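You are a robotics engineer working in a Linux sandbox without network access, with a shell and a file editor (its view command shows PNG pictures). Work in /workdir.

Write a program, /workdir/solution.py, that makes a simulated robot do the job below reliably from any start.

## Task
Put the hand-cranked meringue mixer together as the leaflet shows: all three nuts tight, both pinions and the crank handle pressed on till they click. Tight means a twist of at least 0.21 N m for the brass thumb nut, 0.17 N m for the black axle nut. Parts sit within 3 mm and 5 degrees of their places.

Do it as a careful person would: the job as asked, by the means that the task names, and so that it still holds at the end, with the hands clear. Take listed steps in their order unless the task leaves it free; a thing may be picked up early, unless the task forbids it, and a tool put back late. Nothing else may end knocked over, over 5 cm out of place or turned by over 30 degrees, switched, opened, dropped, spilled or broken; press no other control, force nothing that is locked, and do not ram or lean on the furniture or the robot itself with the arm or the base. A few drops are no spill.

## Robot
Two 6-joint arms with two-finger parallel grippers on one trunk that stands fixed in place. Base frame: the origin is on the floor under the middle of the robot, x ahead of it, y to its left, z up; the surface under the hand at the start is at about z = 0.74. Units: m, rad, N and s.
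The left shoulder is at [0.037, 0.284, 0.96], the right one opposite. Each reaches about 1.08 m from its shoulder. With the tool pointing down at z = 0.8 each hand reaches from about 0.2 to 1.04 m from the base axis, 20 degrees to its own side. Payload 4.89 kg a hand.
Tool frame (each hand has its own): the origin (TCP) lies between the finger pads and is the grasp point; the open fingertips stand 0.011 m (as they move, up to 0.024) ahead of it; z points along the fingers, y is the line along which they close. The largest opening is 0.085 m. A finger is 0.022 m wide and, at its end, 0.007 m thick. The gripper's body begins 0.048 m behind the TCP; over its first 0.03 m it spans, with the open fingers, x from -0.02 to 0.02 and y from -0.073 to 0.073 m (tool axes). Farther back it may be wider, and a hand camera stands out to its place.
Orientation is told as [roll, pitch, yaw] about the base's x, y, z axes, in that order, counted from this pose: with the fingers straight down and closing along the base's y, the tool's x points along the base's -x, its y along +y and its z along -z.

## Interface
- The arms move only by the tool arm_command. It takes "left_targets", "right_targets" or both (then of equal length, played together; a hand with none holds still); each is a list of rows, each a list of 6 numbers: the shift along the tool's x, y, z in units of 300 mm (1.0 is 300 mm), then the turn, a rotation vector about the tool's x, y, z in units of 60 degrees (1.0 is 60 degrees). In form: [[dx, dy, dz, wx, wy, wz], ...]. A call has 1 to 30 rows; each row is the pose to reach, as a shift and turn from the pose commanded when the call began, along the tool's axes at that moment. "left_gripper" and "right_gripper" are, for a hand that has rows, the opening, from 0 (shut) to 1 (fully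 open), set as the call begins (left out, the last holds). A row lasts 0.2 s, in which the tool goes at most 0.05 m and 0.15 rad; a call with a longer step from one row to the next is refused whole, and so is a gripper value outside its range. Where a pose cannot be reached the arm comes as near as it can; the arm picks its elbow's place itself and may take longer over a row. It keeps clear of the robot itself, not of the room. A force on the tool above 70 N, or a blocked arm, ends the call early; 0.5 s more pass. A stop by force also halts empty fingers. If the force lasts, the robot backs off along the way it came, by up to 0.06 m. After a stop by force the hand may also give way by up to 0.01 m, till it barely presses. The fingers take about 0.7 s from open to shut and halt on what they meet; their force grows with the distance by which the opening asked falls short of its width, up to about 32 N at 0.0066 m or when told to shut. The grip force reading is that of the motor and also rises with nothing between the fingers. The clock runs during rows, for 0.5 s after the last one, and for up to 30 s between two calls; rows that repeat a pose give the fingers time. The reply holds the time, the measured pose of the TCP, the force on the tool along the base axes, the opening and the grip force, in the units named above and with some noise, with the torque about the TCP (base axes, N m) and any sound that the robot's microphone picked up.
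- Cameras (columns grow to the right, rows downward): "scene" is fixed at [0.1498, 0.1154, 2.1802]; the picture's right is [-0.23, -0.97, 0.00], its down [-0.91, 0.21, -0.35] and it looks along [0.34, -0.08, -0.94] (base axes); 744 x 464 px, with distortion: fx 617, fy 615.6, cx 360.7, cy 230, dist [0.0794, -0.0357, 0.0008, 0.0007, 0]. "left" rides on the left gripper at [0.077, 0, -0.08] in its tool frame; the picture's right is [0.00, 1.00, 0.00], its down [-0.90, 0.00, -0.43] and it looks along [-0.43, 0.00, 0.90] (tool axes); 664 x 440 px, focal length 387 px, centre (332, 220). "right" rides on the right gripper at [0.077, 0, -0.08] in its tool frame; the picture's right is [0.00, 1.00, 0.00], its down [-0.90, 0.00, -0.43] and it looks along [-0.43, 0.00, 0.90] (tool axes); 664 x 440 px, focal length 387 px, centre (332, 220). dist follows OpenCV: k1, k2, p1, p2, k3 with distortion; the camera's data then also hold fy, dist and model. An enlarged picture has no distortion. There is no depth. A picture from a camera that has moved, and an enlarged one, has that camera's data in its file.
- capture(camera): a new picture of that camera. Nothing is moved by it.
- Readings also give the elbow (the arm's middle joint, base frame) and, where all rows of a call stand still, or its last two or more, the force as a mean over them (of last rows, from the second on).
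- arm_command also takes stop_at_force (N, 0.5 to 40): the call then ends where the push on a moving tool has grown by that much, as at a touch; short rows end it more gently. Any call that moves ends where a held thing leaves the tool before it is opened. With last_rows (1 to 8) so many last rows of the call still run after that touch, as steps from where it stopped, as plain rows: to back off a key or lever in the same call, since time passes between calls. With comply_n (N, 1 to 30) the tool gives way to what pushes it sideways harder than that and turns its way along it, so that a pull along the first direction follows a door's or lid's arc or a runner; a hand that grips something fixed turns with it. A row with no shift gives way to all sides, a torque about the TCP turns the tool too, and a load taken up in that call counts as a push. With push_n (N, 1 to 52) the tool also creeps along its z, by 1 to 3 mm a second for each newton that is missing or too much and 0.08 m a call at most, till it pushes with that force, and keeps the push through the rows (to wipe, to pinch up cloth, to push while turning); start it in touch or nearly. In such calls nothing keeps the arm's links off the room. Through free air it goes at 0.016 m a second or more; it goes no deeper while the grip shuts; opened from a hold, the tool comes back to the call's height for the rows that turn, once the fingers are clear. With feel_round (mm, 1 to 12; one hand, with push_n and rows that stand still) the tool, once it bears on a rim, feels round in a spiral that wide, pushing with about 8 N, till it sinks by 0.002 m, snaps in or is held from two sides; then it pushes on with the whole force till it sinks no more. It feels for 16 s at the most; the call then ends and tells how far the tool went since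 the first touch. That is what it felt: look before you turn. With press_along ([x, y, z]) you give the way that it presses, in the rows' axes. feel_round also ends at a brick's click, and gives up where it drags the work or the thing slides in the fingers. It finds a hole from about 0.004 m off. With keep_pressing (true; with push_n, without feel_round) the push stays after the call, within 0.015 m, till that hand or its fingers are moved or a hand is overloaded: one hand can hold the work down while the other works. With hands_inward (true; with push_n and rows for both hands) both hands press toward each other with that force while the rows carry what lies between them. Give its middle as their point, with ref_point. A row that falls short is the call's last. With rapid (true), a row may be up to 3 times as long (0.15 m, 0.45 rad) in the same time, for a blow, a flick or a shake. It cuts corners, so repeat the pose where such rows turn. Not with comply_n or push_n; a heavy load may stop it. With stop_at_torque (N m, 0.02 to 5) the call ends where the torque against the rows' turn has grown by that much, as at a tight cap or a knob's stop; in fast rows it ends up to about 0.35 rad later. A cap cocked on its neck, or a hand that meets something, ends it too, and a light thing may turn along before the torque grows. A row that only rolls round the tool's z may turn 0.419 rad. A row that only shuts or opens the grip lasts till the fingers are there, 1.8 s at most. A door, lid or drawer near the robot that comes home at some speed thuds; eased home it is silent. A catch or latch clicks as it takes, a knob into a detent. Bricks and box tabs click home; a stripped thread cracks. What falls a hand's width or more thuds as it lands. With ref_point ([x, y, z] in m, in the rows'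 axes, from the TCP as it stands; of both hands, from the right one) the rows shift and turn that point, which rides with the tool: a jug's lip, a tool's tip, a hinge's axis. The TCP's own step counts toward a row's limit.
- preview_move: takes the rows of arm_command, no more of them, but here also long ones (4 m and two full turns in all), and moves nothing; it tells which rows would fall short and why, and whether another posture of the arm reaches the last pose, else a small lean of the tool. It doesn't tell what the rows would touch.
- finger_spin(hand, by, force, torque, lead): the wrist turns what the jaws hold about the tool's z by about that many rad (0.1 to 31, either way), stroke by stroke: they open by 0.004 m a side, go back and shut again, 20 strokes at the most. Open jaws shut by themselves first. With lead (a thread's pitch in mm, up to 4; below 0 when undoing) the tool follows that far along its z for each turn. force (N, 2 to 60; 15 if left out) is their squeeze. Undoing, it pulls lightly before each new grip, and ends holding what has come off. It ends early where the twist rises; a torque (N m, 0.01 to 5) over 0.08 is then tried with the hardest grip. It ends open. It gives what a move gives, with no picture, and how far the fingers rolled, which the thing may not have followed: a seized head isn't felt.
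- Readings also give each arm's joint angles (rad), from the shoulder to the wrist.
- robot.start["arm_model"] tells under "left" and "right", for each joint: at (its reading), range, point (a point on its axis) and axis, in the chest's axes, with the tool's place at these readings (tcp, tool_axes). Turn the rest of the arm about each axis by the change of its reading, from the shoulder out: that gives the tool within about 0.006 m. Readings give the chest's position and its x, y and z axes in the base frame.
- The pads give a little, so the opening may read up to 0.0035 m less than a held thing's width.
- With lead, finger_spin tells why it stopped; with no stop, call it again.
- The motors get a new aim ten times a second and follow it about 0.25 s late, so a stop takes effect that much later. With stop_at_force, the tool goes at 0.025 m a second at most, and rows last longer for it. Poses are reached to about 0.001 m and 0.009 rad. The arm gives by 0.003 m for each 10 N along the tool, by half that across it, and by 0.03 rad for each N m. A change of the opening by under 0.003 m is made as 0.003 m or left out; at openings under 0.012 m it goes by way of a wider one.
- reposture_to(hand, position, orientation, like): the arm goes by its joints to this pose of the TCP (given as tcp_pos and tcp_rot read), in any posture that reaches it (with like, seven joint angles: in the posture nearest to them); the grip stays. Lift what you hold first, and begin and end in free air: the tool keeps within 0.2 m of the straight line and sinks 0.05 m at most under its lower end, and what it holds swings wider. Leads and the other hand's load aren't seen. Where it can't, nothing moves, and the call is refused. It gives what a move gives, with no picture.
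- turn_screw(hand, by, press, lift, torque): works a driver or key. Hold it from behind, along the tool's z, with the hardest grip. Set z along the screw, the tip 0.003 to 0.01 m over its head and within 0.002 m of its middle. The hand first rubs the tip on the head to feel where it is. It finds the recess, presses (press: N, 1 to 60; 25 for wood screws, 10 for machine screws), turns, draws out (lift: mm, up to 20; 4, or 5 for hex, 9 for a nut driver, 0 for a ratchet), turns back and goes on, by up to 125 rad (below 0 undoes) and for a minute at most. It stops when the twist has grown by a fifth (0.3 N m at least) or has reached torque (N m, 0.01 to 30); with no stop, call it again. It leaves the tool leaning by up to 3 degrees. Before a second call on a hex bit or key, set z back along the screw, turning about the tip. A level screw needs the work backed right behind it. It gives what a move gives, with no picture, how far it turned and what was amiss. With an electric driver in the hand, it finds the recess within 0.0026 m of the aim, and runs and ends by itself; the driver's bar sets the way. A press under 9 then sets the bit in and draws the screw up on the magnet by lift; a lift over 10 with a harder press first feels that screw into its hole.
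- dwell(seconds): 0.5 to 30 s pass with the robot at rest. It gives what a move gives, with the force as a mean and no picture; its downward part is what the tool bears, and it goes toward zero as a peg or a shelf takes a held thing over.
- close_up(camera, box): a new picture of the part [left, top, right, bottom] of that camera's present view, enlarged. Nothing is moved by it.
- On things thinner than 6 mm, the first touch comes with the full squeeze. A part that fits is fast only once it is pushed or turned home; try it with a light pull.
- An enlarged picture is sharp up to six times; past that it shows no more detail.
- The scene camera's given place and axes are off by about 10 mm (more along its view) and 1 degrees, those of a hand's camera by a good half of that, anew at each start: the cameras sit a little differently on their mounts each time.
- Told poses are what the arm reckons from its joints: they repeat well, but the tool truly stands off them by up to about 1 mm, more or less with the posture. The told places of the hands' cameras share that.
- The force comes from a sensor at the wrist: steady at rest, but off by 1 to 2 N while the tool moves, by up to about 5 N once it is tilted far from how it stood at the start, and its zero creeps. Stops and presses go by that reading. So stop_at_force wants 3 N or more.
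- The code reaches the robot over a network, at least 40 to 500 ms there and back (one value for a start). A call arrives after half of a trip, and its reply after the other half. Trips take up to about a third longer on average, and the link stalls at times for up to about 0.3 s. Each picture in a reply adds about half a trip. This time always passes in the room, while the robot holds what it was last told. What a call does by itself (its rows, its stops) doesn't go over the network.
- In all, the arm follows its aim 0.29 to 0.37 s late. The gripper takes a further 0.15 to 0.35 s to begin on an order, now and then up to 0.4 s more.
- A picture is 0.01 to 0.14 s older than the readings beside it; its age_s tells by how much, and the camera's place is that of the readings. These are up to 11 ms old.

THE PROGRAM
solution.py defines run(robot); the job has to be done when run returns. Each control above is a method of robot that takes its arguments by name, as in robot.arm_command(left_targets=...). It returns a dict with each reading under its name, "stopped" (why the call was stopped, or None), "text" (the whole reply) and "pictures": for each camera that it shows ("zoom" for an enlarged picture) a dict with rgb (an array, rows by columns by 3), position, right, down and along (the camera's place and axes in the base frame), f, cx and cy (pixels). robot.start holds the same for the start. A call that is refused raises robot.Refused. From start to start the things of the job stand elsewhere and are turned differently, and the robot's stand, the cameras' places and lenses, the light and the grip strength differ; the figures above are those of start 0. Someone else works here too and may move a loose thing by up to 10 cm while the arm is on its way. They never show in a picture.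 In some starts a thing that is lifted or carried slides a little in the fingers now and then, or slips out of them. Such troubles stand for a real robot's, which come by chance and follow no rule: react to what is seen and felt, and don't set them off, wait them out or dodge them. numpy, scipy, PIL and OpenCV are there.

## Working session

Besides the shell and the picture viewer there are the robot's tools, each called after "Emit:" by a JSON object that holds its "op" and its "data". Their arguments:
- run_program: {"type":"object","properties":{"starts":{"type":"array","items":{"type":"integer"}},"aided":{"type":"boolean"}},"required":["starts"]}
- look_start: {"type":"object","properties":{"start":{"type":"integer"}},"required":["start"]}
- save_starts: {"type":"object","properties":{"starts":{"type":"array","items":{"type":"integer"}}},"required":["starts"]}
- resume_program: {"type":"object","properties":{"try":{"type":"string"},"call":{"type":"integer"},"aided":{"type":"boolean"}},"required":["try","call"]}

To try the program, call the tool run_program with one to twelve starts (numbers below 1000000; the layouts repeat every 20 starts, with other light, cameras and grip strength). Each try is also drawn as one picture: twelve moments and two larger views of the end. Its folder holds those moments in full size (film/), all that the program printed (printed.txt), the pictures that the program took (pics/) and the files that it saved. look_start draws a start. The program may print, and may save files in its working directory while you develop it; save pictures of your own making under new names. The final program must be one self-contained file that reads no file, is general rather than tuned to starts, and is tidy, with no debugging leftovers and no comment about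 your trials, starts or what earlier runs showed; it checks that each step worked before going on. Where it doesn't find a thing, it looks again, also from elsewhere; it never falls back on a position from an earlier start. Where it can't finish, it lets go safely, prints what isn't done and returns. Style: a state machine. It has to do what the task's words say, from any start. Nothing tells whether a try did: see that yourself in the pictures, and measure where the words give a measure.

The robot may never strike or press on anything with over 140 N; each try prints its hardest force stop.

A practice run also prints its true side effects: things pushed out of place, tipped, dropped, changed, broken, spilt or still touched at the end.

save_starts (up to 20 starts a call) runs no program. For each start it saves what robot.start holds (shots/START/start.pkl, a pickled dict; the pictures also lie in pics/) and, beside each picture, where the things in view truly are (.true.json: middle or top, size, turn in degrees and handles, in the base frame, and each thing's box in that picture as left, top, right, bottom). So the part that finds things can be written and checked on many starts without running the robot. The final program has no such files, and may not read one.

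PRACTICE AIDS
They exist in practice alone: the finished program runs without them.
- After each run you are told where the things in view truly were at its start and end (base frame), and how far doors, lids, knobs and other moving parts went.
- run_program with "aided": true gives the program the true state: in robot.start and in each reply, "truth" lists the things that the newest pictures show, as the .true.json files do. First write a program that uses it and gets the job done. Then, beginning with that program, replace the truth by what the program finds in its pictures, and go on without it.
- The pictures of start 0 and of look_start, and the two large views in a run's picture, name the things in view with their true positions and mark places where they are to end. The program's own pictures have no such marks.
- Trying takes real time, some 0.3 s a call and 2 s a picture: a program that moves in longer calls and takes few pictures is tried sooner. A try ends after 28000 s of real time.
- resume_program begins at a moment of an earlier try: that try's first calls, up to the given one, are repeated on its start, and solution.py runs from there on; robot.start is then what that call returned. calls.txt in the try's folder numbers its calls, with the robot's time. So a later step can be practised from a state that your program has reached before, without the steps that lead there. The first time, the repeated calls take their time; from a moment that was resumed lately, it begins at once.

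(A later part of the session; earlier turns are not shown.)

View /workdir/v/a.png

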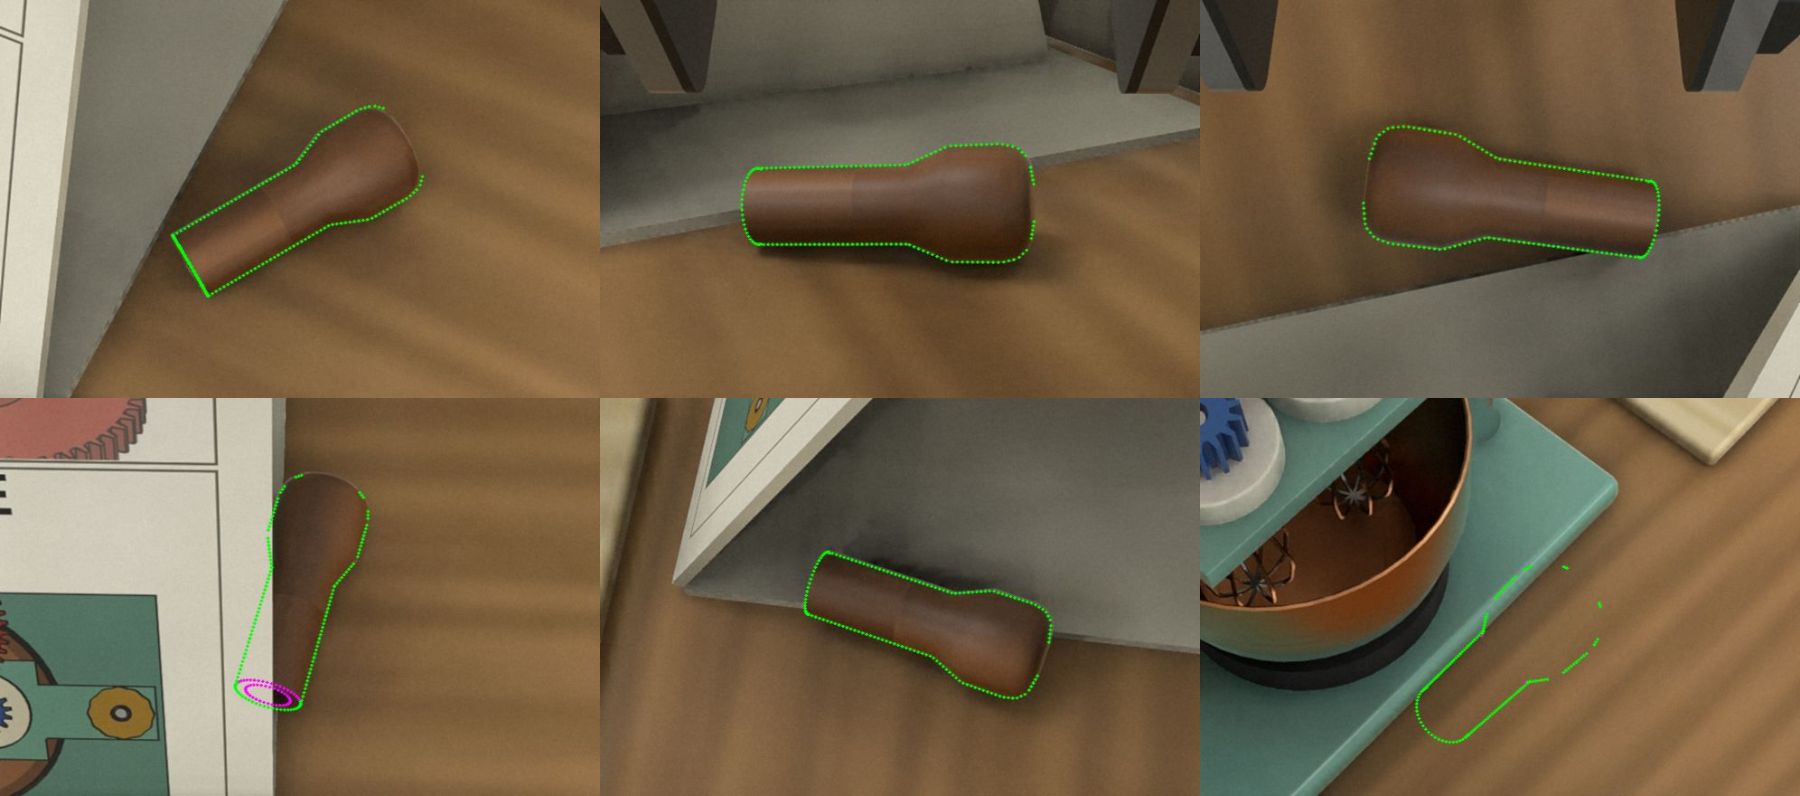

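```bash
cd /workdir && for d in runs/01[03459]_start*; do n=$(grep -c "held thing left" $d/log.txt); s=$(grep -c "!! Lost the .* slipped" $d/log.txt); if [ "$n$s" != "00" ]; then echo "== $d $n $s"; grep -B3 -A12 "!! Lost the .* slipped" $d/log.txt | grep -E "held thing|slipped out of the fingers$|^\[.*(CARRY|PICK|SEAT|SET_DOWN|SURVEY)" | grep -v "Trying" | cut -c1-210; fi; done
```

```text
== runs/010_start28 2 2
[1628s #471] SET_DOWN handle (13) right
    #473 arm_command {'stop_at_force': 7} p=[380.9, -140.3, 838.0] F=[0.5, -1.1, 0.6] o=0.0 stopped in row 2 (right hand): the held thing left the tool; the comma  load=[-259.6, -110.3, -95.9]
  !! Lost the handle slipped out of the fingers
[1639s #475] SURVEY handle (13) right
[1746s #524] PICK handle (13) right
[1793s #532] CARRY handle (13) right
[1862s #555] SET_DOWN handle (13) right
    #556 arm_command {} p=[399.9, -220.3, 874.0] F=[-0.5, -1.5, 2.8] o=0.0 stopped in row 7 (right hand): the held thing left the tool; the comma ['heard: thud'] load=[-259.1, -190.5, -52.6]
  !! Lost the handle slipped out of the fingers
[1869s #558] SURVEY handle (13) right
[1970s #604] SURVEY handle (13) left
== runs/010_start39 2 2
[199s #82] CARRY bowl (1) left
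    #83 arm_command {} p=[520.9, 358.4, 968.6] F=[0.2, 0.2, -0.4] o=0.0 stopped in row 6 (left hand): the held thing left the tool; the comman  load=[-89.4, 390.8, 119.7]
  !! Lost the bowl slipped out of the fingers
[203s #84] SURVEY bowl (1) left
[304s #129] PICK bowl (1) left
[322s #138] CARRY bowl (1) left
[1203s #423] SET_DOWN spacer (9) right
    #424 arm_command {} p=[419.3, -159.9, 938.7] F=[0.4, 0.1, -0.2] o=0.0 stopped in row 15 (right hand): the held thing left the tool; the comm ['heard: thud'] load=[-237.2, -185.4, 60.9]
  !! Lost the spacer slipped out of the fingers
[1208s #425] SURVEY spacer (9) right
[1283s #468] SURVEY spacer (9) left
== runs/014_start41 1 1
[1067s #346] CARRY pinion (8) right
    #347 arm_command {} p=[579.7, -308.0, 806.2] F=[-0.6, -0.2, 0.5] o=0.0 stopped in row 4 (right hand): the held thing left the tool; the comma  load=[-38.8, -215.4, -82.2]
  !! Lost the pinion slipped out of the fingers
[1071s #348] SURVEY pinion (8) right
[1166s #391] PICK pinion (8) right
[1188s #399] CARRY pinion (8) right
== runs/014_start54 1 1
    #157 arm_command {} p=[534.4, -329.9, 804.9] F=[0.1, 0.0, -0.5] o=0.0 stopped in row 7 (right hand): the held thing left the tool; the comma  load=[-54.1, -396.2, -78.8]
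  !! Lost the thumb nut slipped out of the fingers
[526s #158] SURVEY thumb nut (4) right
[639s #205] PICK thumb nut (4) right
[658s #213] CARRY thumb nut (4) right
== runs/014_start69 4 4
    #165 arm_command {} p=[578.4, -164.5, 806.8] F=[1.1, 0.1, -1.3] o=0.0 stopped in row 7 (right hand): the held thing left the tool; the comma  load=[-35.2, -290.6, -80.4]
  !! Lost the thumb nut slipped out of the fingers
[542s #166] SURVEY thumb nut (4) right
[656s #213] PICK thumb nut (4) right
[676s #221] CARRY thumb nut (4) right
    #257 arm_command {} p=[764.7, -242.5, 896.9] F=[1.9, 0.4, -1.1] o=0.0 stopped in row 6 (right hand): the held thing left the tool; the comma  load=[152.7, -308.4, 11.3]
  !! Lost the beater slipped out of the fingers
[905s #258] SURVEY beater (5) right
[1018s #305] PICK beater (5) right
[1037s #313] CARRY beater (5) right
[1520s #526] CARRY spacer (9) right
    #527 arm_command {} p=[697.2, -154.3, 833.5] F=[1.9, -0.9, -0.5] o=0.0 stopped in row 11 (right hand): the held thing left the tool; the comm  load=[39.3, -193.6, -47.6]
  !! Lost the spacer slipped out of the fingers
[1526s #528] SURVEY spacer (9) right
[1627s #575] PICK spacer (9) right
[1680s #585] CARRY spacer (9) right
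    #1372 arm_command {} p=[606.8, -248.3, 809.8] F=[2.3, -2.9, 1.2] o=0.0 stopped in row 6 (right hand): the held thing left the tool; the comma  load=[-58.0, -286.6, -107.1]
  !! Lost the cap nut slipped out of the fingers
[4256s #1373] SURVEY cap nut (12) right
[4353s #1420] PICK cap nut (12) right
[4399s #1428] CARRY cap nut (12) right
== runs/015_start46 4 4
[136s #55] CARRY ring (0) left
    #56 arm_command {} p=[576.8, 88.2, 913.1] F=[0.4, 0.0, -0.3] o=0.0 stopped in row 16 (left hand): the held thing left the tool; the comma  load=[-1.1, 57.0, 125.2]
  !! Lost the ring slipped out of the fingers
[142s #57] SURVEY ring (0) left
[245s #104] PICK ring (0) left
[289s #112] CARRY ring (0) left
    #243 arm_command {} p=[575.1, -134.5, 807.4] F=[-0.3, 0.6, -1.1] o=0.0 stopped in row 6 (right hand): the held thing left the tool; the comma  load=[3.6, -296.7, -79.2]
  !! Lost the thumb nut slipped out of the fingers
[705s #244] SURVEY thumb nut (4) right
[803s #291] PICK thumb nut (4) right
[821s #299] CARRY thumb nut (4) right
    #477 arm_command {} p=[467.2, -319.0, 811.6] F=[-1.1, -0.4, -1.2] o=0.0 stopped in row 6 (right hand): the held thing left the tool; the comma  load=[-139.0, -391.8, -85.4]
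  !! Lost the gear slipped out of the fingers
[1313s #478] SURVEY gear (10) right
[1394s #521] PICK gear (10) right
[1411s #529] CARRY gear (10) right
[1733s #613] CARRY handle (13) right
    #614 arm_command {} p=[613.9, -214.2, 828.3] F=[-1.5, -0.6, -0.8] o=0.0 stopped in row 13 (right hand): the held thing left the tool; the comm  load=[1.6, -301.5, -90.0]
  !! Lost the handle slipped out of the fingers
[1738s #615] SURVEY handle (13) right
[1813s #658] PICK handle (13) right
[1830s #666] CARRY handle (13) right
== runs/015_start53 3 3
    #143 arm_command {} p=[780.1, 234.5, 814.4] F=[0.5, -0.2, -0.1] o=0.0 stopped in row 6 (left hand): the held thing left the tool; the comman  load=[121.3, 294.1, -51.0]
  !! Lost the bridge slipped out of the fingers
[361s #144] SURVEY bridge (2) left
[473s #191] PICK bridge (2) left
    #199 arm_command {} p=[780.3, 233.8, 814.8] F=[0.0, 0.0, -0.6] o=0.0 stopped in row 5 (left hand): the held thing left the tool; the comman  load=[121.9, 294.1, -51.1]
  !! Lost the bridge slipped out of the fingers
[494s #200] SURVEY bridge (2) left
[608s #247] PICK bridge (2) left
[627s #256] CARRY bridge (2) left
    #257 arm_command {} p=[776.7, 72.8, 872.7] F=[0.2, 0.7, -1.0] o=0.0 stopped in row 12 (left hand): the held thing left the tool; the comma  load=[119.4, 132.4, 5.9]
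  !! Lost the bridge slipped out of the fingers
[633s #258] SURVEY bridge (2) left
[728s #299] PICK bridge (2) left
[750s #308] CARRY bridge (2) left
== runs/015_start60 2 2
[563s #173] CARRY thumb nut (4) right
    #174 arm_command {} p=[762.6, 9.7, 841.3] F=[0.1, 0.2, 0.5] o=0.0 stopped in row 10 (right hand): the held thing left the tool; the comm  load=[156.3, -98.7, -44.5]
  !! Lost the thumb nut slipped out of the fingers
[569s #175] SURVEY thumb nut (4) right
[675s #218] PICK thumb nut (4) right
[701s #226] CARRY thumb nut (4) right
[1288s #413] CARRY spacer (9) right
    #414 arm_command {} p=[679.2, -164.6, 809.0] F=[-0.7, 0.3, 0.8] o=0.0 stopped in row 11 (right hand): the held thing left the tool; the comm  load=[21.9, -188.9, -71.4]
  !! Lost the spacer slipped out of the fingers
[1294s #415] SURVEY spacer (9) right
[1402s #464] PICK spacer (9) right
== runs/015_start89 3 3
    #364 arm_command {} p=[602.3, -349.3, 813.2] F=[-1.3, -1.8, -0.4] o=0.0 stopped in row 7 (right hand): the held thing left the tool; the comma  load=[-54.4, -386.3, -83.2]
  !! Lost the gear slipped out of the fingers
[1200s #365] SURVEY gear (10) right
[1309s #412] PICK gear (10) right
[1331s #421] CARRY gear (10) right
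[1891s #580] CARRY handle (13) right
    #581 arm_command {} p=[734.5, -293.7, 977.0] F=[-0.5, -2.7, 0.0] o=0.0 stopped in row 12 (right hand): the held thing left the tool; the comm ['heard: thud'] load=[96.9, -338.5, 80.7]
  !! Lost the handle slipped out of the fingers
[1898s #582] SURVEY handle (13) right
[1990s #625] PICK handle (13) right
[2012s #633] CARRY handle (13) right
    #634 arm_command {} p=[738.3, -310.4, 909.7] F=[-0.4, -2.5, -0.7] o=0.0 stopped in row 7 (right hand): the held thing left the tool; the comma  load=[101.0, -356.2, 13.5]
  !! Lost the handle slipped out of the fingers
[2018s #635] SURVEY handle (13) right
[2116s #680] PICK handle (13) right
[2138s #688] CARRY handle (13) right
== runs/019_start48 2 2
[1336s #451] CARRY cap nut (12) right
    #452 arm_command {} p=[625.7, -223.6, 804.7] F=[-0.4, -0.5, 0.0] o=0.0 stopped in row 12 (right hand): the held thing left the tool; the comm  load=[16.2, -197.2, -118.4]
  !! Lost the cap nut slipped out of the fingers
[1342s #453] SURVEY cap nut (12) right
[1430s #498] PICK cap nut (12) right
[1477s #507] CARRY cap nut (12) right
[1483s #508] SURVEY cap nut (12) right
    #520 arm_command {} p=[763.8, -157.5, 1028.2] F=[-0.5, 1.1, -1.0] o=0.0 stopped in row 15 (right hand): the held thing left the tool; the comm ['heard: thud'] load=[160.7, -132.1, 114.7]
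  !! Lost the cap nut slipped out of the fingers
[1510s #520] SURVEY cap nut (12) right
[1605s #568] PICK cap nut (12) left
[1657s #578] CARRY cap nut (12) left
== runs/019_start63 1 1
[1233s #421] CARRY washer (11) right
    #422 arm_command {} p=[631.9, -200.6, 819.7] F=[-0.5, -0.4, -0.5] o=0.0 stopped in row 5 (right hand): the held thing left the tool; the comma  load=[19.6, -177.5, -89.7]
  !! Lost the washer slipped out of the fingers
[1239s #424] SURVEY washer (11) right
[1333s #471] PICK washer (11) right
== runs/019_start70 2 2
[165s #55] CARRY ring (0) left
    #56 arm_command {} p=[461.3, 15.1, 834.0] F=[-0.2, 0.2, 0.4] o=0.0 stopped in row 9 (left hand): the held thing left the tool; the comman  load=[-85.0, 180.6, 43.9]
  !! Lost the ring slipped out of the fingers
[172s #58] SURVEY ring (0) left
[285s #105] PICK ring (0) left
[310s #114] CARRY ring (0) left
    #464 arm_command {} p=[505.4, -545.2, 813.0] F=[-1.0, -0.5, -0.4] o=0.0 stopped in row 6 (right hand): the held thing left the tool; the comma  load=[-95.2, -424.8, -83.2]
  !! Lost the gear slipped out of the fingers
[1349s #465] SURVEY gear (10) right
[1437s #510] PICK gear (10) right
[1460s #519] CARRY gear (10) right
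== runs/019_start76 2 2
[1175s #398] CARRY spacer (9) right
    #399 arm_command {} p=[643.9, -171.1, 808.2] F=[-0.7, 0.3, 0.1] o=0.0 stopped in row 8 (right hand): the held thing left the tool; the comma  load=[-7.8, -202.6, -70.9]
  !! Lost the spacer slipped out of the fingers
[1180s #400] SURVEY spacer (9) right
[1277s #447] PICK spacer (9) right
[1296s #455] CARRY spacer (9) right
[1682s #562] CARRY handle (13) right
[1682s #562] SET_DOWN handle (13) right
    #563 arm_command {} p=[791.4, -374.2, 929.8] F=[-0.3, 0.9, 0.3] o=0.0 stopped in row 18 (right hand): the held thing left the tool; the comm ['heard: thud, thud'] load=[111.3, -445.1, 24.2]
  !! Lost the handle slipped out of the fingers
[1690s #564] SURVEY handle (13) right
[1789s #612] SURVEY handle (13) right
```

```bash
cd /workdir && cat dev/s3_shape.py | sed -n 95,170p; cat dev/s6_find.py
```

```text
        points, tangents, normals = along_loop(loop, spacing * MM)
        outer = (points[:, 0] > 0) & (normals[:, 0] > 0.1)
        self.flank = points[outer], tangents[outer], normals[outer]
        after = unit(np.roll(loop, -1, 0) - loop)
        creases = [(np.zeros((0, 3)),) * 3]
        for (radius, z), a, b in zip(loop, np.roll(after, 1, 0), after):
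            if radius > 0 and a[0] * b[1] - a[1] * b[0] > 0.62:
                ring, out = circle(1, max(12, int(2 * np.pi * radius / spacing / MM))), unit(a - b)
                creases.append((lift(ring * radius, z) + self.at, lift(ring[:, ::-1] * (-1, 1), 0),
                                lift(ring * out[0], out[1])))
        self.creases = [np.concatenate(c) for c in zip(*creases)]
        hull = cv2.convexHull((loop / MM).astype(np.float32))[:, 0] * MM
        self.corners = np.concatenate([lift(circle(r, 24), z) for r, z in hull if r > 0]) + self.at

    def contains(self, q):
        return self.region.contains(np.hypot(q[..., 0] - self.at[0], q[..., 1] - self.at[1]), q[..., 2])

    def surface(self, spacing):
        profile = np.concatenate([along_loop(self.loop, spacing)[0], self.loop])
        return np.concatenate([lift(circle(r, int(2 * np.pi * r / spacing) + 1), z) for r, z in profile]) + self.at

    def edges(self, eye):
        eye = eye - self.at
        points, tangents, normals = self.flank
        cosine = (points[:, 0] - (eye[2] - points[:, 1]) * normals[:, 1] / normals[:, 0]) / max(norm(eye[:2]), 1e-6)
        seen = np.abs(cosine) < 0.98
        rims = []
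        for s in (1, -1):
            angles = heading(eye) + s * np.arccos(cosine[seen])
            ring = np.stack([np.cos(angles), np.sin(angles)], 1)
            point, tangent, normal = (lift(ring * v[seen, :1], v[seen, 1]) for v in self.flank)
            rims.append((point + self.at, unit(np.cross(normal, point - eye)), normal))
        return [np.concatenate(c) for c in zip(self.creases, *rims)]


class Shape:
    """Solids that make up a thing, with envelopes for its wiry bits; the origin is the middle of its underside."""

    def __init__(self, *solids, period=0.0, teeth=0, envelopes=(), spacing=2.5):
        self.solids, self.period, self.teeth = solids, period, teeth
        self.corners = np.concatenate([s.corners for s in (*solids, *envelopes)])
        self.low, self.high = self.corners.min(0), self.corners.max(0)
        self.height = self.high[2]
        self.middle = Z * self.height / 2
        self.reach = float(norm(self.corners - self.middle).max())
        self.skin = np.concatenate([s.surface(spacing * MM) for s in (*solids, *envelopes)])
        self.paint = np.concatenate([s.surface(spacing * MM) for s in solids if s.painted])
        self.heart = Z * self.paint[:, 2].mean()
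        self.paint_reach = float(norm(self.paint - self.heart).max())

    def contains(self, points):
        near = np.all((points > self.low - 0.5 * MM) & (points < self.high + 0.5 * MM), -1)
        inside = np.zeros(near.shape, bool)
        inside[near] = np.any([s.contains(points[near]) for s in self.solids], 0)
        return inside

    def blocks(self, points, rays, count=48, crowding=1.7):
        """Whether rays that leave the points run into this shape; the probes crowd at the rays' starts."""
        start = np.maximum(np.sum((self.middle - points) * rays, 1) - self.reach, 0)
        steps = 0.2 * MM + 2 * self.reach * np.linspace(0, 1, count) ** crowding
        return self.contains(points[:, None] + rays[:, None] * (start[:, None] + steps)[..., None]).any(1)

    def edges(self, eye):
        """The edges seen from eye: points, tangents, normals, and which bound the painted outline."""
        found = [(*e, np.full(len(e[0]), s.painted)) for s in self.solids for e in [s.edges(eye)]]
        points, tangents, normals, painted = (np.concatenate(c) for c in zip(*found))
        off = points + normals * 0.3 * MM
        rays = unit(eye - off)
        seen = ~self.blocks(off, rays)
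        outward = unit(np.cross(tangents, rays))
        outward *= np.sign(np.sum(outward * normals, 1))[:, None]
        outline = ~self.blocks((points + outward * 0.4 * MM)[seen], -rays[seen]) & painted[seen]
        return points[seen], tangents[seen], outward[seen], outline



# ---------------------------------------------------------------- finding things by their colour

ANY = (-9, 9)
# Log colours against the table's wood: brightness, red over green, green over blue, and redness beyond wood's.
COLOURS = {
    "teal": (ANY, (-9, -0.42), (-0.58, 9), ANY),
    "blue": (ANY, (-9, -0.35), (-9, -0.58), ANY),
    "red": (ANY, (0.36, 9), (-9, 0.15), ANY),
    "brass": (ANY, (-0.2, 0.2), (0.33, 9), ANY),
    "copper": (ANY, (0.07, 9), (-0.06, 9), ANY),
    "brown": ((-9, 0.1), (-0.05, 0.3), (-9, 0.15), (0.06, 9)),
    "black": ((-9, -0.3), (-0.38, -0.09), (-0.55, -0.12), ANY),
    "pale": ((-0.25, 9), (-0.36, -0.17), (-0.5, -0.24), ANY),
    "steel": (ANY, (-0.38, -0.1), (-0.55, -0.22), ANY),
    "wood": ((-0.6, 0.4), (-0.06, 0.06), (-0.1, 0.1), ANY),
    "pine": ((0.05, 9), (-0.23, -0.1), (-0.24, -0.07), ANY),
}
COLOUR_OF = {"stand": "teal", "bridge": "teal", "bowl": "copper", "ring": "black", "gear": "red", "beater": "pale",
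             "handle": "brown", "thumb nut": "brass", "pinion": "blue", "cap nut": "black", "spacer": "pale",
             "washer": "pale"}
CELL = 3 * MM
BOARD = 9 * MM


def tones(rgb):
    red, green, blue = np.moveaxis(np.log(cv2.GaussianBlur(rgb.astype(np.float32), (0, 0), 0.9) + 4), -1, 0)
    return np.stack([(red + green + blue) / 3, red - green, green - blue], -1)


def table_tone(views):
    """The commonest colour in pictures of the work place, which is the table's."""
    seen = np.concatenate([tones(view.rgb)[::4, ::4].reshape(-1, 3) for view in views])
    counts, us, vs = np.histogram2d(seen[:, 1], seen[:, 2], [np.arange(0.18, 0.7, 0.02), np.arange(0.2, 0.9, 0.02)])
    i, j = np.unravel_index(cv2.GaussianBlur(counts, (0, 0), 1).argmax(), counts.shape)
    return np.median(seen[(np.abs(seen[:, 1] - us[i]) < 0.07) & (np.abs(seen[:, 2] - vs[j]) < 0.09)], 0)


def sample(picture, pixels):
    """The picture's values at the pixels, zero outside it."""
    at = np.clip(pixels, -9, 9999).astype(np.float32)
    return cv2.remap(picture, at.reshape(-1, *at.shape[-2:]), None, cv2.INTER_LINEAR).reshape(at.shape[:-1])


class Sight:
    """A view sorted into colours; open marks where it shows the table top with none of the covers before it."""

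    def __init__(self, view, table, covers=()):
        self.view, self.masks = view, {}
        light, u, v = np.moveaxis(tones(view.rgb) - np.float32(table), -1, 0)
        self.tones = light, u, v, u - 0.7 * v
        grid = np.stack(np.meshgrid(*(np.arange(2, n, 4) for n in view.size)), -1)
        hidden = behind_fingers(view, view.camera.p + view.rays(grid).reshape(-1, 3)).reshape(grid.shape[:2])
        hidden = cv2.dilate(cv2.resize(hidden.astype(np.uint8), view.size.tolist()), np.ones((9, 9), np.uint8))
        self.free = 1 - hidden.astype(np.float32)
        self.open = np.zeros_like(self.free)
        top = cv2.erode(np.uint8(self.mask("wood") + self.mask("pine") > 0.5), np.ones((9, 9), np.uint8))
        if top.any():
            cv2.fillConvexPoly(self.open, cv2.convexHull(cv2.findNonZero(top)), 1)
        self.open *= self.free
        for cover in covers:
            ahead = cover.points[view.depth(cover.points) > 0.03]
            if len(ahead) > 2:
                cv2.fillConvexPoly(self.open, cv2.convexHull(view.project(ahead).astype(np.int32)), 0)

    def mask(self, colour):
        if colour not in self.masks:
            within = [np.clip(np.minimum(tone - low, high - tone) / 0.04 + 0.5, 0, 1)
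                      for tone, (low, high) in zip(self.tones, COLOURS[colour])]
            self.masks[colour] = np.prod(within, 0) * self.free
        return self.masks[colour]


@dataclass(eq=False)
class Thing:
    """Something in the work place; margin is how far it may be from where it is thought to be."""
    kind: str
    shape: Shape
    pose: Pose
    margin: float = 0.0

    @property
    def points(self):
        return self.pose(self.shape.skin)

    @property
    def heart(self):
        return self.pose(self.shape.heart)


def find_leaflet(points, table):
    """The leaflet as a tent: the slanted plane through most of the features above the table."""
    points = points[(points[:, 2] > table + 0.025) & (points[:, 2] < table + 0.4)]
    picks = points[np.random.default_rng(0).integers(len(points), size=(300, 3))]
    normals = unit(np.cross(picks[:, 1] - picks[:, 0], picks[:, 2] - picks[:, 0]))
    near = np.abs(normals @ points.T - np.sum(normals * picks[:, 0], 1)[:, None]) < 4 * MM
    sheet = points[near[np.argmax(near.sum(1) * (np.abs(np.abs(normals[:, 2]) - 0.5) < 0.4))]]
    normal = np.linalg.svd(sheet - sheet.mean(0), full_matrices=False)[2][2]
    back = level(heading(-normal * np.sign(normal[2])))
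    across, run = np.cross(back, Z), abs(normal[2]) / norm(normal[:2])
    left, right = np.percentile(sheet @ across, [0.3, 99.7]) + (-0.025, 0.025)
    height = np.percentile(sheet[:, 2], 99.9) + 0.03 - table
    foot = np.mean(sheet @ back - (sheet[:, 2] - table) * run)
    tent = np.array([(0, 0), (height * run + 0.03, 0), (height * run, height)]) / MM
    return Thing("leaflet", Shape(Prism(tent, 0, (right - left) / MM, spacing=8), spacing=8),
                 Pose(back * foot + across * left + Z * table, np.column_stack([back, Z, across])))


def level_grid(low, high, height, cell=CELL):
    plane = np.moveaxis(np.mgrid[low[0]:high[0]:cell, low[1]:high[1]:cell], 0, -1)
    return np.dstack([plane, np.full(plane.shape[:2], height)])


def plan_view(sights, colour, grid):
    """How much each point of a level grid looks like the colour, over all the views that see it."""
    total, weight = np.zeros(grid.shape[:2], np.float32), np.full(grid.shape[:2], 1.0, np.float32)
    for sight in sights:
        pixels, depth = sight.view.project(grid), np.maximum(sight.view.depth(grid), 0.1)
        trust = sample(sight.open, pixels) / depth ** 3
        total += sample(sight.mask(colour), pixels) * trust
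        weight += trust
    return total / weight


def resting_turns(kind):
    """The ways a thing may rest, as lists of rotations that put its colour at one height."""
    shape = SHAPES[kind]
    spins = np.arange(0, shape.period, 0.1) if kind in ("stand", "bridge") else [0]
    ways = [[turn(Z * spin) for spin in spins]]
    if kind in ("handle", "beater"):
        ways.append([turn(Z * spin) @ turn(Y * np.pi / 2) for spin in np.arange(16) * np.pi / 8])
    return ways


def footprint(points):
    """A filter that rewards colour under the points and faults it just around them."""
    half = int(np.abs(points[:, :2]).max() / CELL) + 6
    inside = np.zeros((2 * half + 1,) * 2, np.uint8)
    inside[tuple(np.round(points[:, :2] * 0.96 / CELL + half).astype(int).T)] = 1
    inside = cv2.morphologyEx(inside, cv2.MORPH_CLOSE, np.ones((3, 3), np.uint8))
    near, far = (cv2.dilate(inside, cv2.getStructuringElement(cv2.MORPH_ELLIPSE, (n, n))) for n in (3, 9))
    return np.float32(inside / inside.sum() - (far - near) / (far - near).sum())


def spot(kind, sights, ground, low, high):
    """Rough poses of whatever looks like this kind between two corners, best first, with their scores."""
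    shape, found = SHAPES[kind], []
    grid = level_grid(low, high, ground)
    bare = sum(plan_view(sights, colour, grid) for colour in ("wood", "pine", "teal", "copper"))
    on_table = np.clip(cv2.blur(bare, (max(21, int(3.5 * shape.paint_reach / CELL)),) * 2) * 4 - 1, 0, 1)
    for turns in resting_turns(kind):
        height = ground - ((shape.corners - shape.heart) @ turns[0][2]).min()
        grid = level_grid(low, high, height)
        picture = plan_view(sights, COLOUR_OF[kind], grid)
        scores = np.array([cv2.filter2D(picture, -1, footprint((shape.paint - shape.heart) @ R.T),
                                        borderType=cv2.BORDER_CONSTANT) for R in turns])
        best = scores.max(0) * on_table
        for i, j in np.argwhere((best > 0.12) & (best >= cv2.dilate(best, np.ones((7, 7), np.uint8)))):
            R = turns[scores[:, i, j].argmax()]
            found.append((float(best[i, j]), Pose(grid[i, j] - R @ shape.heart, R)))
    kept = []
    for score, pose in sorted(found, key=lambda f: -f[0]):
        if all(norm((pose(shape.heart) - other(shape.heart))[:2]) > shape.paint_reach for _, other in kept):
            kept.append((score, pose))
    return kept


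def directions(count):
    """Evenly spread directions, from straight up to straight down."""
    up = np.linspace(1, -1, count)
    return np.array([level(2.39996 * k) * np.sqrt(1 - z * z) + Z * z for k, z in enumerate(up)])


def trial_poses(kind, guess, sights):
    """The few poses near a guess whose silhouettes match the part's colour best."""
    shape, heart = SHAPES[kind], guess(SHAPES[kind].heart)
    if shape.paint_reach < 0.04:
        turns = [swing(Z, axis) for axis in directions(120)]
    else:
        turns = [guess.R] + [turn(level(k * np.pi / 4) * tilt) @ guess.R for k in range(8) for tilt in (0.12, 0.24)]
    cell, half, slack = max(1.2 * MM, shape.paint_reach / 24), 30, 9
    shifts = np.mgrid[-6:7, -6:7, -6:7].reshape(3, -1).T * cell
    scores = np.zeros((len(turns), len(shifts)))
    for sight in sights:
        view = sight.view
        centre, zoom = view.project(heart), cell * view.f / max(view.depth(heart), 0.05)
        grid = np.moveaxis(np.mgrid[-half - slack:half + slack + 1, -half - slack:half + slack + 1], 0, -1)[..., ::-1]
        gain = cv2.blur(sight.mask(COLOUR_OF[kind]) - 0.4 * sight.free, (int(zoom) | 1,) * 2)
        patch = sample(gain, centre + grid * zoom)
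        lookup = (view.project(heart + shifts)[None] - centre) / zoom + slack
        for k, R in enumerate(turns):
            cells = np.round((view.project(heart + (shape.paint - shape.heart) @ R.T) - centre) / zoom).astype(int)
            figure = np.zeros((2 * half + 1,) * 2, np.float32)
            figure[tuple(np.clip(cells + half, 0, 2 * half).T[::-1])] = 1
            figure = cv2.blur(cv2.morphologyEx(figure, cv2.MORPH_CLOSE, np.ones((3, 3))), (3, 3)) ** 2
            scores[k] += sample(cv2.matchTemplate(patch, figure, cv2.TM_CCORR), lookup)[0]
    poses = []
    for k in np.argsort(-scores.max(1)):
        if all(angle_between(turns[k][:, 2], pose.axis) > (0.5 if len(turns) > 20 else 0.1) for pose in poses):
            poses.append(Pose(heart + shifts[scores[k].argmax()] - turns[k] @ shape.heart, turns[k]))
    return poses[:5]


def turned_to_pin(pose, sights, evidence, trust=0.0):
    """The gear's pose, turned till the crank pin's top is on a spot of bare steel; trust favours the present turn."""
    angles = np.arange(-210, 210) * np.pi / 210
    rings = [lift(circle(radius * MM, 10, (CRANK * MM, 0)), SHAPES["gear"].height) for radius in (2, 5.5)]
    tops, halos = (np.array([pose.spun(angle)(ring) for angle in angles]) for ring in rings)
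    seen = np.array([e.visible(tops.mean(1) + pose.axis * MM) for e in evidence])
    if trust and not seen[:, angles == 0].any():
        return pose
    top, halo = (np.array([sample(s.mask("steel"), s.view.project(points)).mean(1) for s in sights])
                 for points in (tops, halos))
    spots = ndimage.gaussian_filter1d(np.sum(seen * (top - halo), 0) / seen.sum(0).clip(1), 3, mode="wrap")
    return pose.spun(angles[np.argmax(spots + trust * np.exp(-(angles / 0.25) ** 2))])


def best_spin(shape, pose, evidence, spans=(2, 1.2, 0.7), spring=None):
    """The best fit over the phases of a shape's teeth or lobes; where its turn matters, the nearest good one."""
    spins = np.arange(-1, 2) * 2 * np.pi / (3 * shape.teeth) if shape.teeth else [0]
    fits = [fit_shape(shape, start, evidence, spans, None if spring is None else (start, spring))
            for start in map(pose.spun, spins)]
    return max(fits, key=lambda f: f.support - 1.5 * bool(shape.period) * angle_between(f.pose.R[:, 0], pose.R[:, 0]))


def with_colour(fit, kind, sights, evidence):
    """The fit, with the share of the part's visible paint that has the right colour."""
    paint = SHAPES[kind].paint
    points = fit.pose(paint[np.random.default_rng(0).integers(len(paint), size=500)])
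    shares = np.concatenate([sample(sight.mask(COLOUR_OF[kind]), sight.view.project(points)[None])[0][seen]
                             for sight, seen in zip(sights, (e.visible(points) for e in evidence))])
    fit.colour = float(shares.mean()) if len(shares) else 0.0
    return fit


def refit(kind, pose, sight, screens, spring):
    """The pose of a thing that should be close to the given one, from a single view; the gear may have gone round."""
    evidence = [Evidence(sight.view, None, screens)]
    fit = best_spin(SHAPES[kind], pose, evidence, (3, 2, 1.2, 0.7), spring)
    if kind == "gear":
        fit = best_spin(SHAPES[kind], turned_to_pin(fit.pose, [sight], evidence, 0.55), evidence, spring=spring)
    return with_colour(fit, kind, [sight], evidence)


def fit_in_hand(kind, pose, sight):
    """The pose of a part between the pads, where it may have slid or swivelled."""
    shape, tool, evidence = SHAPES[kind], sight.view.tool, [Evidence(sight.view)]
    pads, closing = tool(Z * pad_middle(sight.view.opening)), tool.R[:, 1]

    def fitted(start, spans=(3, 2, 1.2, 0.7)):
        axes = np.column_stack([unit(np.cross(closing, start.axis)), closing, start.axis])
        spin = 0.03 if kind == "bridge" else 0.2
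        spring = stiffness((0.003, 0.0015, 0.003), (0.04, 0.12, spin), axes, pads - start.p)
        return with_colour(best_spin(shape, start, evidence, spans, spring), kind, [sight], evidence)

    best = max(fitted(pose), fitted(pose, (1.2, 0.7)), key=lambda fit: fit.support)
    if best.support < 0.7:
        turns = [turn(closing * swivel) for swivel in (0, -0.15, 0.15, -0.4, 0.4)]
        starts = [pose.turned_about(pads, R).shifted(-Z * drop) for R in turns for drop in (0, 0.003, 0.007)]
        slid = max(map(fitted, starts), key=lambda fit: fit.support - 0.3 * angle_between(fit.pose.axis, pose.axis))
        best = slid if slid.support > best.support + 0.1 + 0.3 * angle_between(slid.pose.axis, pose.axis) else best
    if kind.endswith("nut"):
        body = shape.solids[0]
        flipped = fitted(best.pose @ Pose(Z * (body.low + body.high), turn(X * np.pi)))
        best = flipped if flipped.support > best.support + 0.08 else best
    return best


def bore_merit(pose, sights):
    """For the blind nut: whether a dark bore shows where this pose has its underside face a camera."""
    merit = 0.0
    for sight in sights:
        if unit(pose.p - sight.view.camera.p) @ pose.axis > 0.5:
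            rings = np.array([pose(lift(circle(radius * MM, 12), 0)) for radius in (2, 7.5)])
            bore, face = np.median(sample(sight.tones[0], sight.view.project(rings)), 1)
            merit += 6 * np.clip(face - bore - 0.2, -0.2, 0.3)
    return merit


def identify(kind, guess, sights, screens=(), polish=2):
    """The pose of a part near a rough guess, however it lies."""
    shape = SHAPES[kind]
    coloured = [Evidence(s.view, s.mask(COLOUR_OF[kind]), screens) for s in sights]
    plain = [Evidence(s.view, None, screens) for s in sights]

    def refined(pose):
        pose = fit_shape(shape, pose, coloured, (6, 4, 3) if shape.paint_reach > 0.04 else (3, 2)).pose
        return best_spin(shape, turned_to_pin(pose, sights, plain) if kind == "gear" else pose, plain)

    def merit(fit):
        return fit.merit + (bore_merit(fit.pose, sights) if kind == "cap nut" else 0)

    best = max(map(refined, [guess] + trial_poses(kind, guess, sights)), key=merit)
    for _ in range(polish):
        if 0.5 < best.support < 0.85:
            tilts = [turn(level(k * np.pi / 3) * 0.25) for k in range(6)]
            starts = [best.pose.turned_about(best.pose(shape.heart), tilt) for tilt in tilts]
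            best = max([best, *map(refined, starts)], key=merit)
    if kind.endswith("nut"):
        body = shape.solids[0]
        flipped = best_spin(shape, best.pose @ Pose(Z * (body.low + body.high), turn(X * np.pi)), plain)
        best = max(best, flipped, key=merit)
    return with_colour(best, kind, sights, plain)


def recognise(kind, guess, sights, screens=(), polish=2):
    """The fit of this kind near the guess, or None where the other of spacer and washer fits better."""
    fit = identify(kind, guess, sights, screens, polish)
    rival = {"spacer": "washer", "washer": "spacer"}.get(kind)
    if fit.likely and rival:
        start = Pose(fit.pose(SHAPES[kind].heart) - SHAPES[rival].heart)
        if identify(rival, start, sights, screens, 0).merit > fit.merit:
            return None
    return fit


def best_sights(sights, points, count):
    """The views that show most of the points, and from nearest."""
    def worth(sight):
        return np.sum(sample(sight.open, sight.view.project(points)[None]) / sight.view.depth(points).clip(0.1) ** 2)
    return sorted(sights, key=worth, reverse=True)[:count]
```

```bash
cd /workdir/dev && diff old6/s7_plan.py s7_plan.py; diff old6/s8_job.py s8_job.py | grep -n -B3 -A3 -E "crosswise|width"
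```

```text
277,278c277,278
<     def low_way(self, start, goal, load):
<         """Corners of a way on which a load would not fall far, nor into the bowl; None if there is none."""
---
>     def low_ways(self, start, goal, load):
>         """Corners of ways on which a load would not fall far, nor into the bowl, turning evenly, late or early."""
281c281
<             return None
---
>             return
298,302c298,301
<         corners = []
<         for k in (*range(0, len(way) - 1, 2), len(way) - 1):
<             height = heights[max(k - 2, 0):k + 3].max()
<             corners.append(Pose([*way[k], height], blend(k / max(len(way) - 1, 1)).as_matrix()))
<         return corners
---
>         stops = (*range(0, len(way) - 1, 2), len(way) - 1)
>         for power in (1, 5, 0.3):
>             yield [Pose([*way[k], heights[max(k - 2, 0):k + 3].max()],
>                         blend((k / max(len(way) - 1, 1)) ** power).as_matrix()) for k in stops]
308,310c307,310
<         if load and norm((goal.p - start.p)[:2]) > 0.03 and (way := self.low_way(start, goal, load)):
<             yield way[:1], way[1:], []
<         lowest = max(start.p[2], goal.p[2], self.table + 0.17)
---
>         if load and norm((goal.p - start.p)[:2]) > 0.03:
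>             for way in self.low_ways(start, goal, load):
>                 yield way[:1], way[1:], []
>         lowest = max(start.p[2], goal.p[2], self.table + (0.09 if load else 0.17))
401c401
<     """A way to take a part: the tool's pose, the part's pose to go with it, and the opening to come in with."""
---
>     """A way to take a part: the tool's pose, the part's pose and width, and the opening to come in with."""
404a405
>     width: float
417a419,423
> def crosswise(held):
>     """Whether the part is held so that no lean of the tool brings it upright."""
>     return abs(held.axis[1]) > 0.3
> 
> 
432a439,452
> def rough_grasps(thing):
>     """Ways to pinch a lying part crosswise, good only for moving it out of a tight place."""
>     for skew, lean in itertools.product(np.arange(-9, 9) * np.pi / 9, (0, 0.35, -0.35, 0.7, -0.7, 1.0)):
>         R = tool_axes(heading(thing.pose.axis) + skew, lean)
>         local = (thing.points - thing.heart) @ R
>         for depth in (3 * MM, 0, local[:, 2].min() + 0.012):
>             between = local[(np.abs(local[:, 0]) < 0.012) & (local[:, 2] < depth), 1]
>             if len(between) and 0.008 < (width := np.ptp(between)) < 0.07:
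>                 tool = Pose(thing.heart + R @ (0, between.min() + width / 2, depth - fingertip(width)), R)
>                 cost = 20 + 3 * abs(np.sin(2 * skew)) + lean ** 2 + yaw_cost(R) + 1.0 * (depth <= 0)
>                 if crosswise(tool.inv @ thing.pose):
>                     yield Grasp(cost, tool, thing.pose, width, width + 0.012, (skew, lean, depth))
> 
> 
435c455,456
<     grip, found = GRIPS[thing.kind], []
---
>     grip, width = GRIPS[thing.kind], GRIPS[thing.kind].width * MM
>     found = list(rough_grasps(thing)) if abs(thing.pose.axis[2]) < 0.7 and not grip.thin else []
450c471
<                 tool = Pose(pad + R[:, 2] * (depth - fingertip(grip.width * MM)), R)
---
>                 tool = Pose(pad + R[:, 2] * (depth - fingertip(width)), R)
452c473
<                 found.append(Grasp(cost + shallow + tight, tool, pose, (grip.width + play) * MM, style))
---
>                 found.append(Grasp(cost + shallow + tight, tool, pose, width, width + play * MM, style))
495c516
<     if abs(pitch) > GRIPS[load.kind].steepest or pitch < -0.55:
---
>     if abs(pitch) > GRIPS[load.kind].steepest or pitch < -0.55 or crosswise(load.pose):
507c528,529
<     for lean, extra in ((pitch, 3), (pitch - np.sign(pitch) * np.pi / 2, 7)):
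---
>     lying = pitch - np.sign(pitch) * np.pi / 2 if abs(load.pose.axis[1]) < 0.9 else 0.0
>     for lean, extra in [(lying, 7)] if crosswise(load.pose) else [(pitch, 3), (lying, 7)]:
521c543
<     width, onward, best = GRIPS[thing.kind].width * MM, {}, (np.inf, None)
---
>     onward, best = {}, (np.inf, None)
526c548
<         for obstacles, back, shut in ((itself, 0, None), (around, 0, width), (around, 0.045, None)):
---
>         for obstacles, back, shut in ((itself, 0, None), (around, 0, grasp.width), (around, 0.045, None)):
14----
15->         """Measures how the part lies in the fingers, unless it is only being moved out of a tight place."""
16-159a162,163
17:>         if crosswise(hand.taken):
18->             return
19-185a190,198
20->     def look_at_crank(self):
--
40->         if self.step.host == GEAR:
41->             self.look_at_crank()
42-324c343
43:<         short = grasp.held.p[2] - fingertip(grip.width * MM)
44----
45:>         short = grasp.held.p[2] - fingertip(grasp.width)
46-330,331c349,350
47:<         hand.grip((grip.width - 2.5) * MM if grip.thin else 0)
48:<         if not -5.5 < hand.opening / MM - grip.width < 4.5:
49----
50:>         hand.grip(grasp.width - 2.5 * MM if grip.thin else 0)
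51:>         if not -5.5 * MM < hand.opening - grasp.width < 4.5 * MM and not crosswise(held):
52-367c386
53-<         slack = min(4.5 if step.kind == "washer" else 2.5, 0.55 * (step.entry - step.rest))
54----
```

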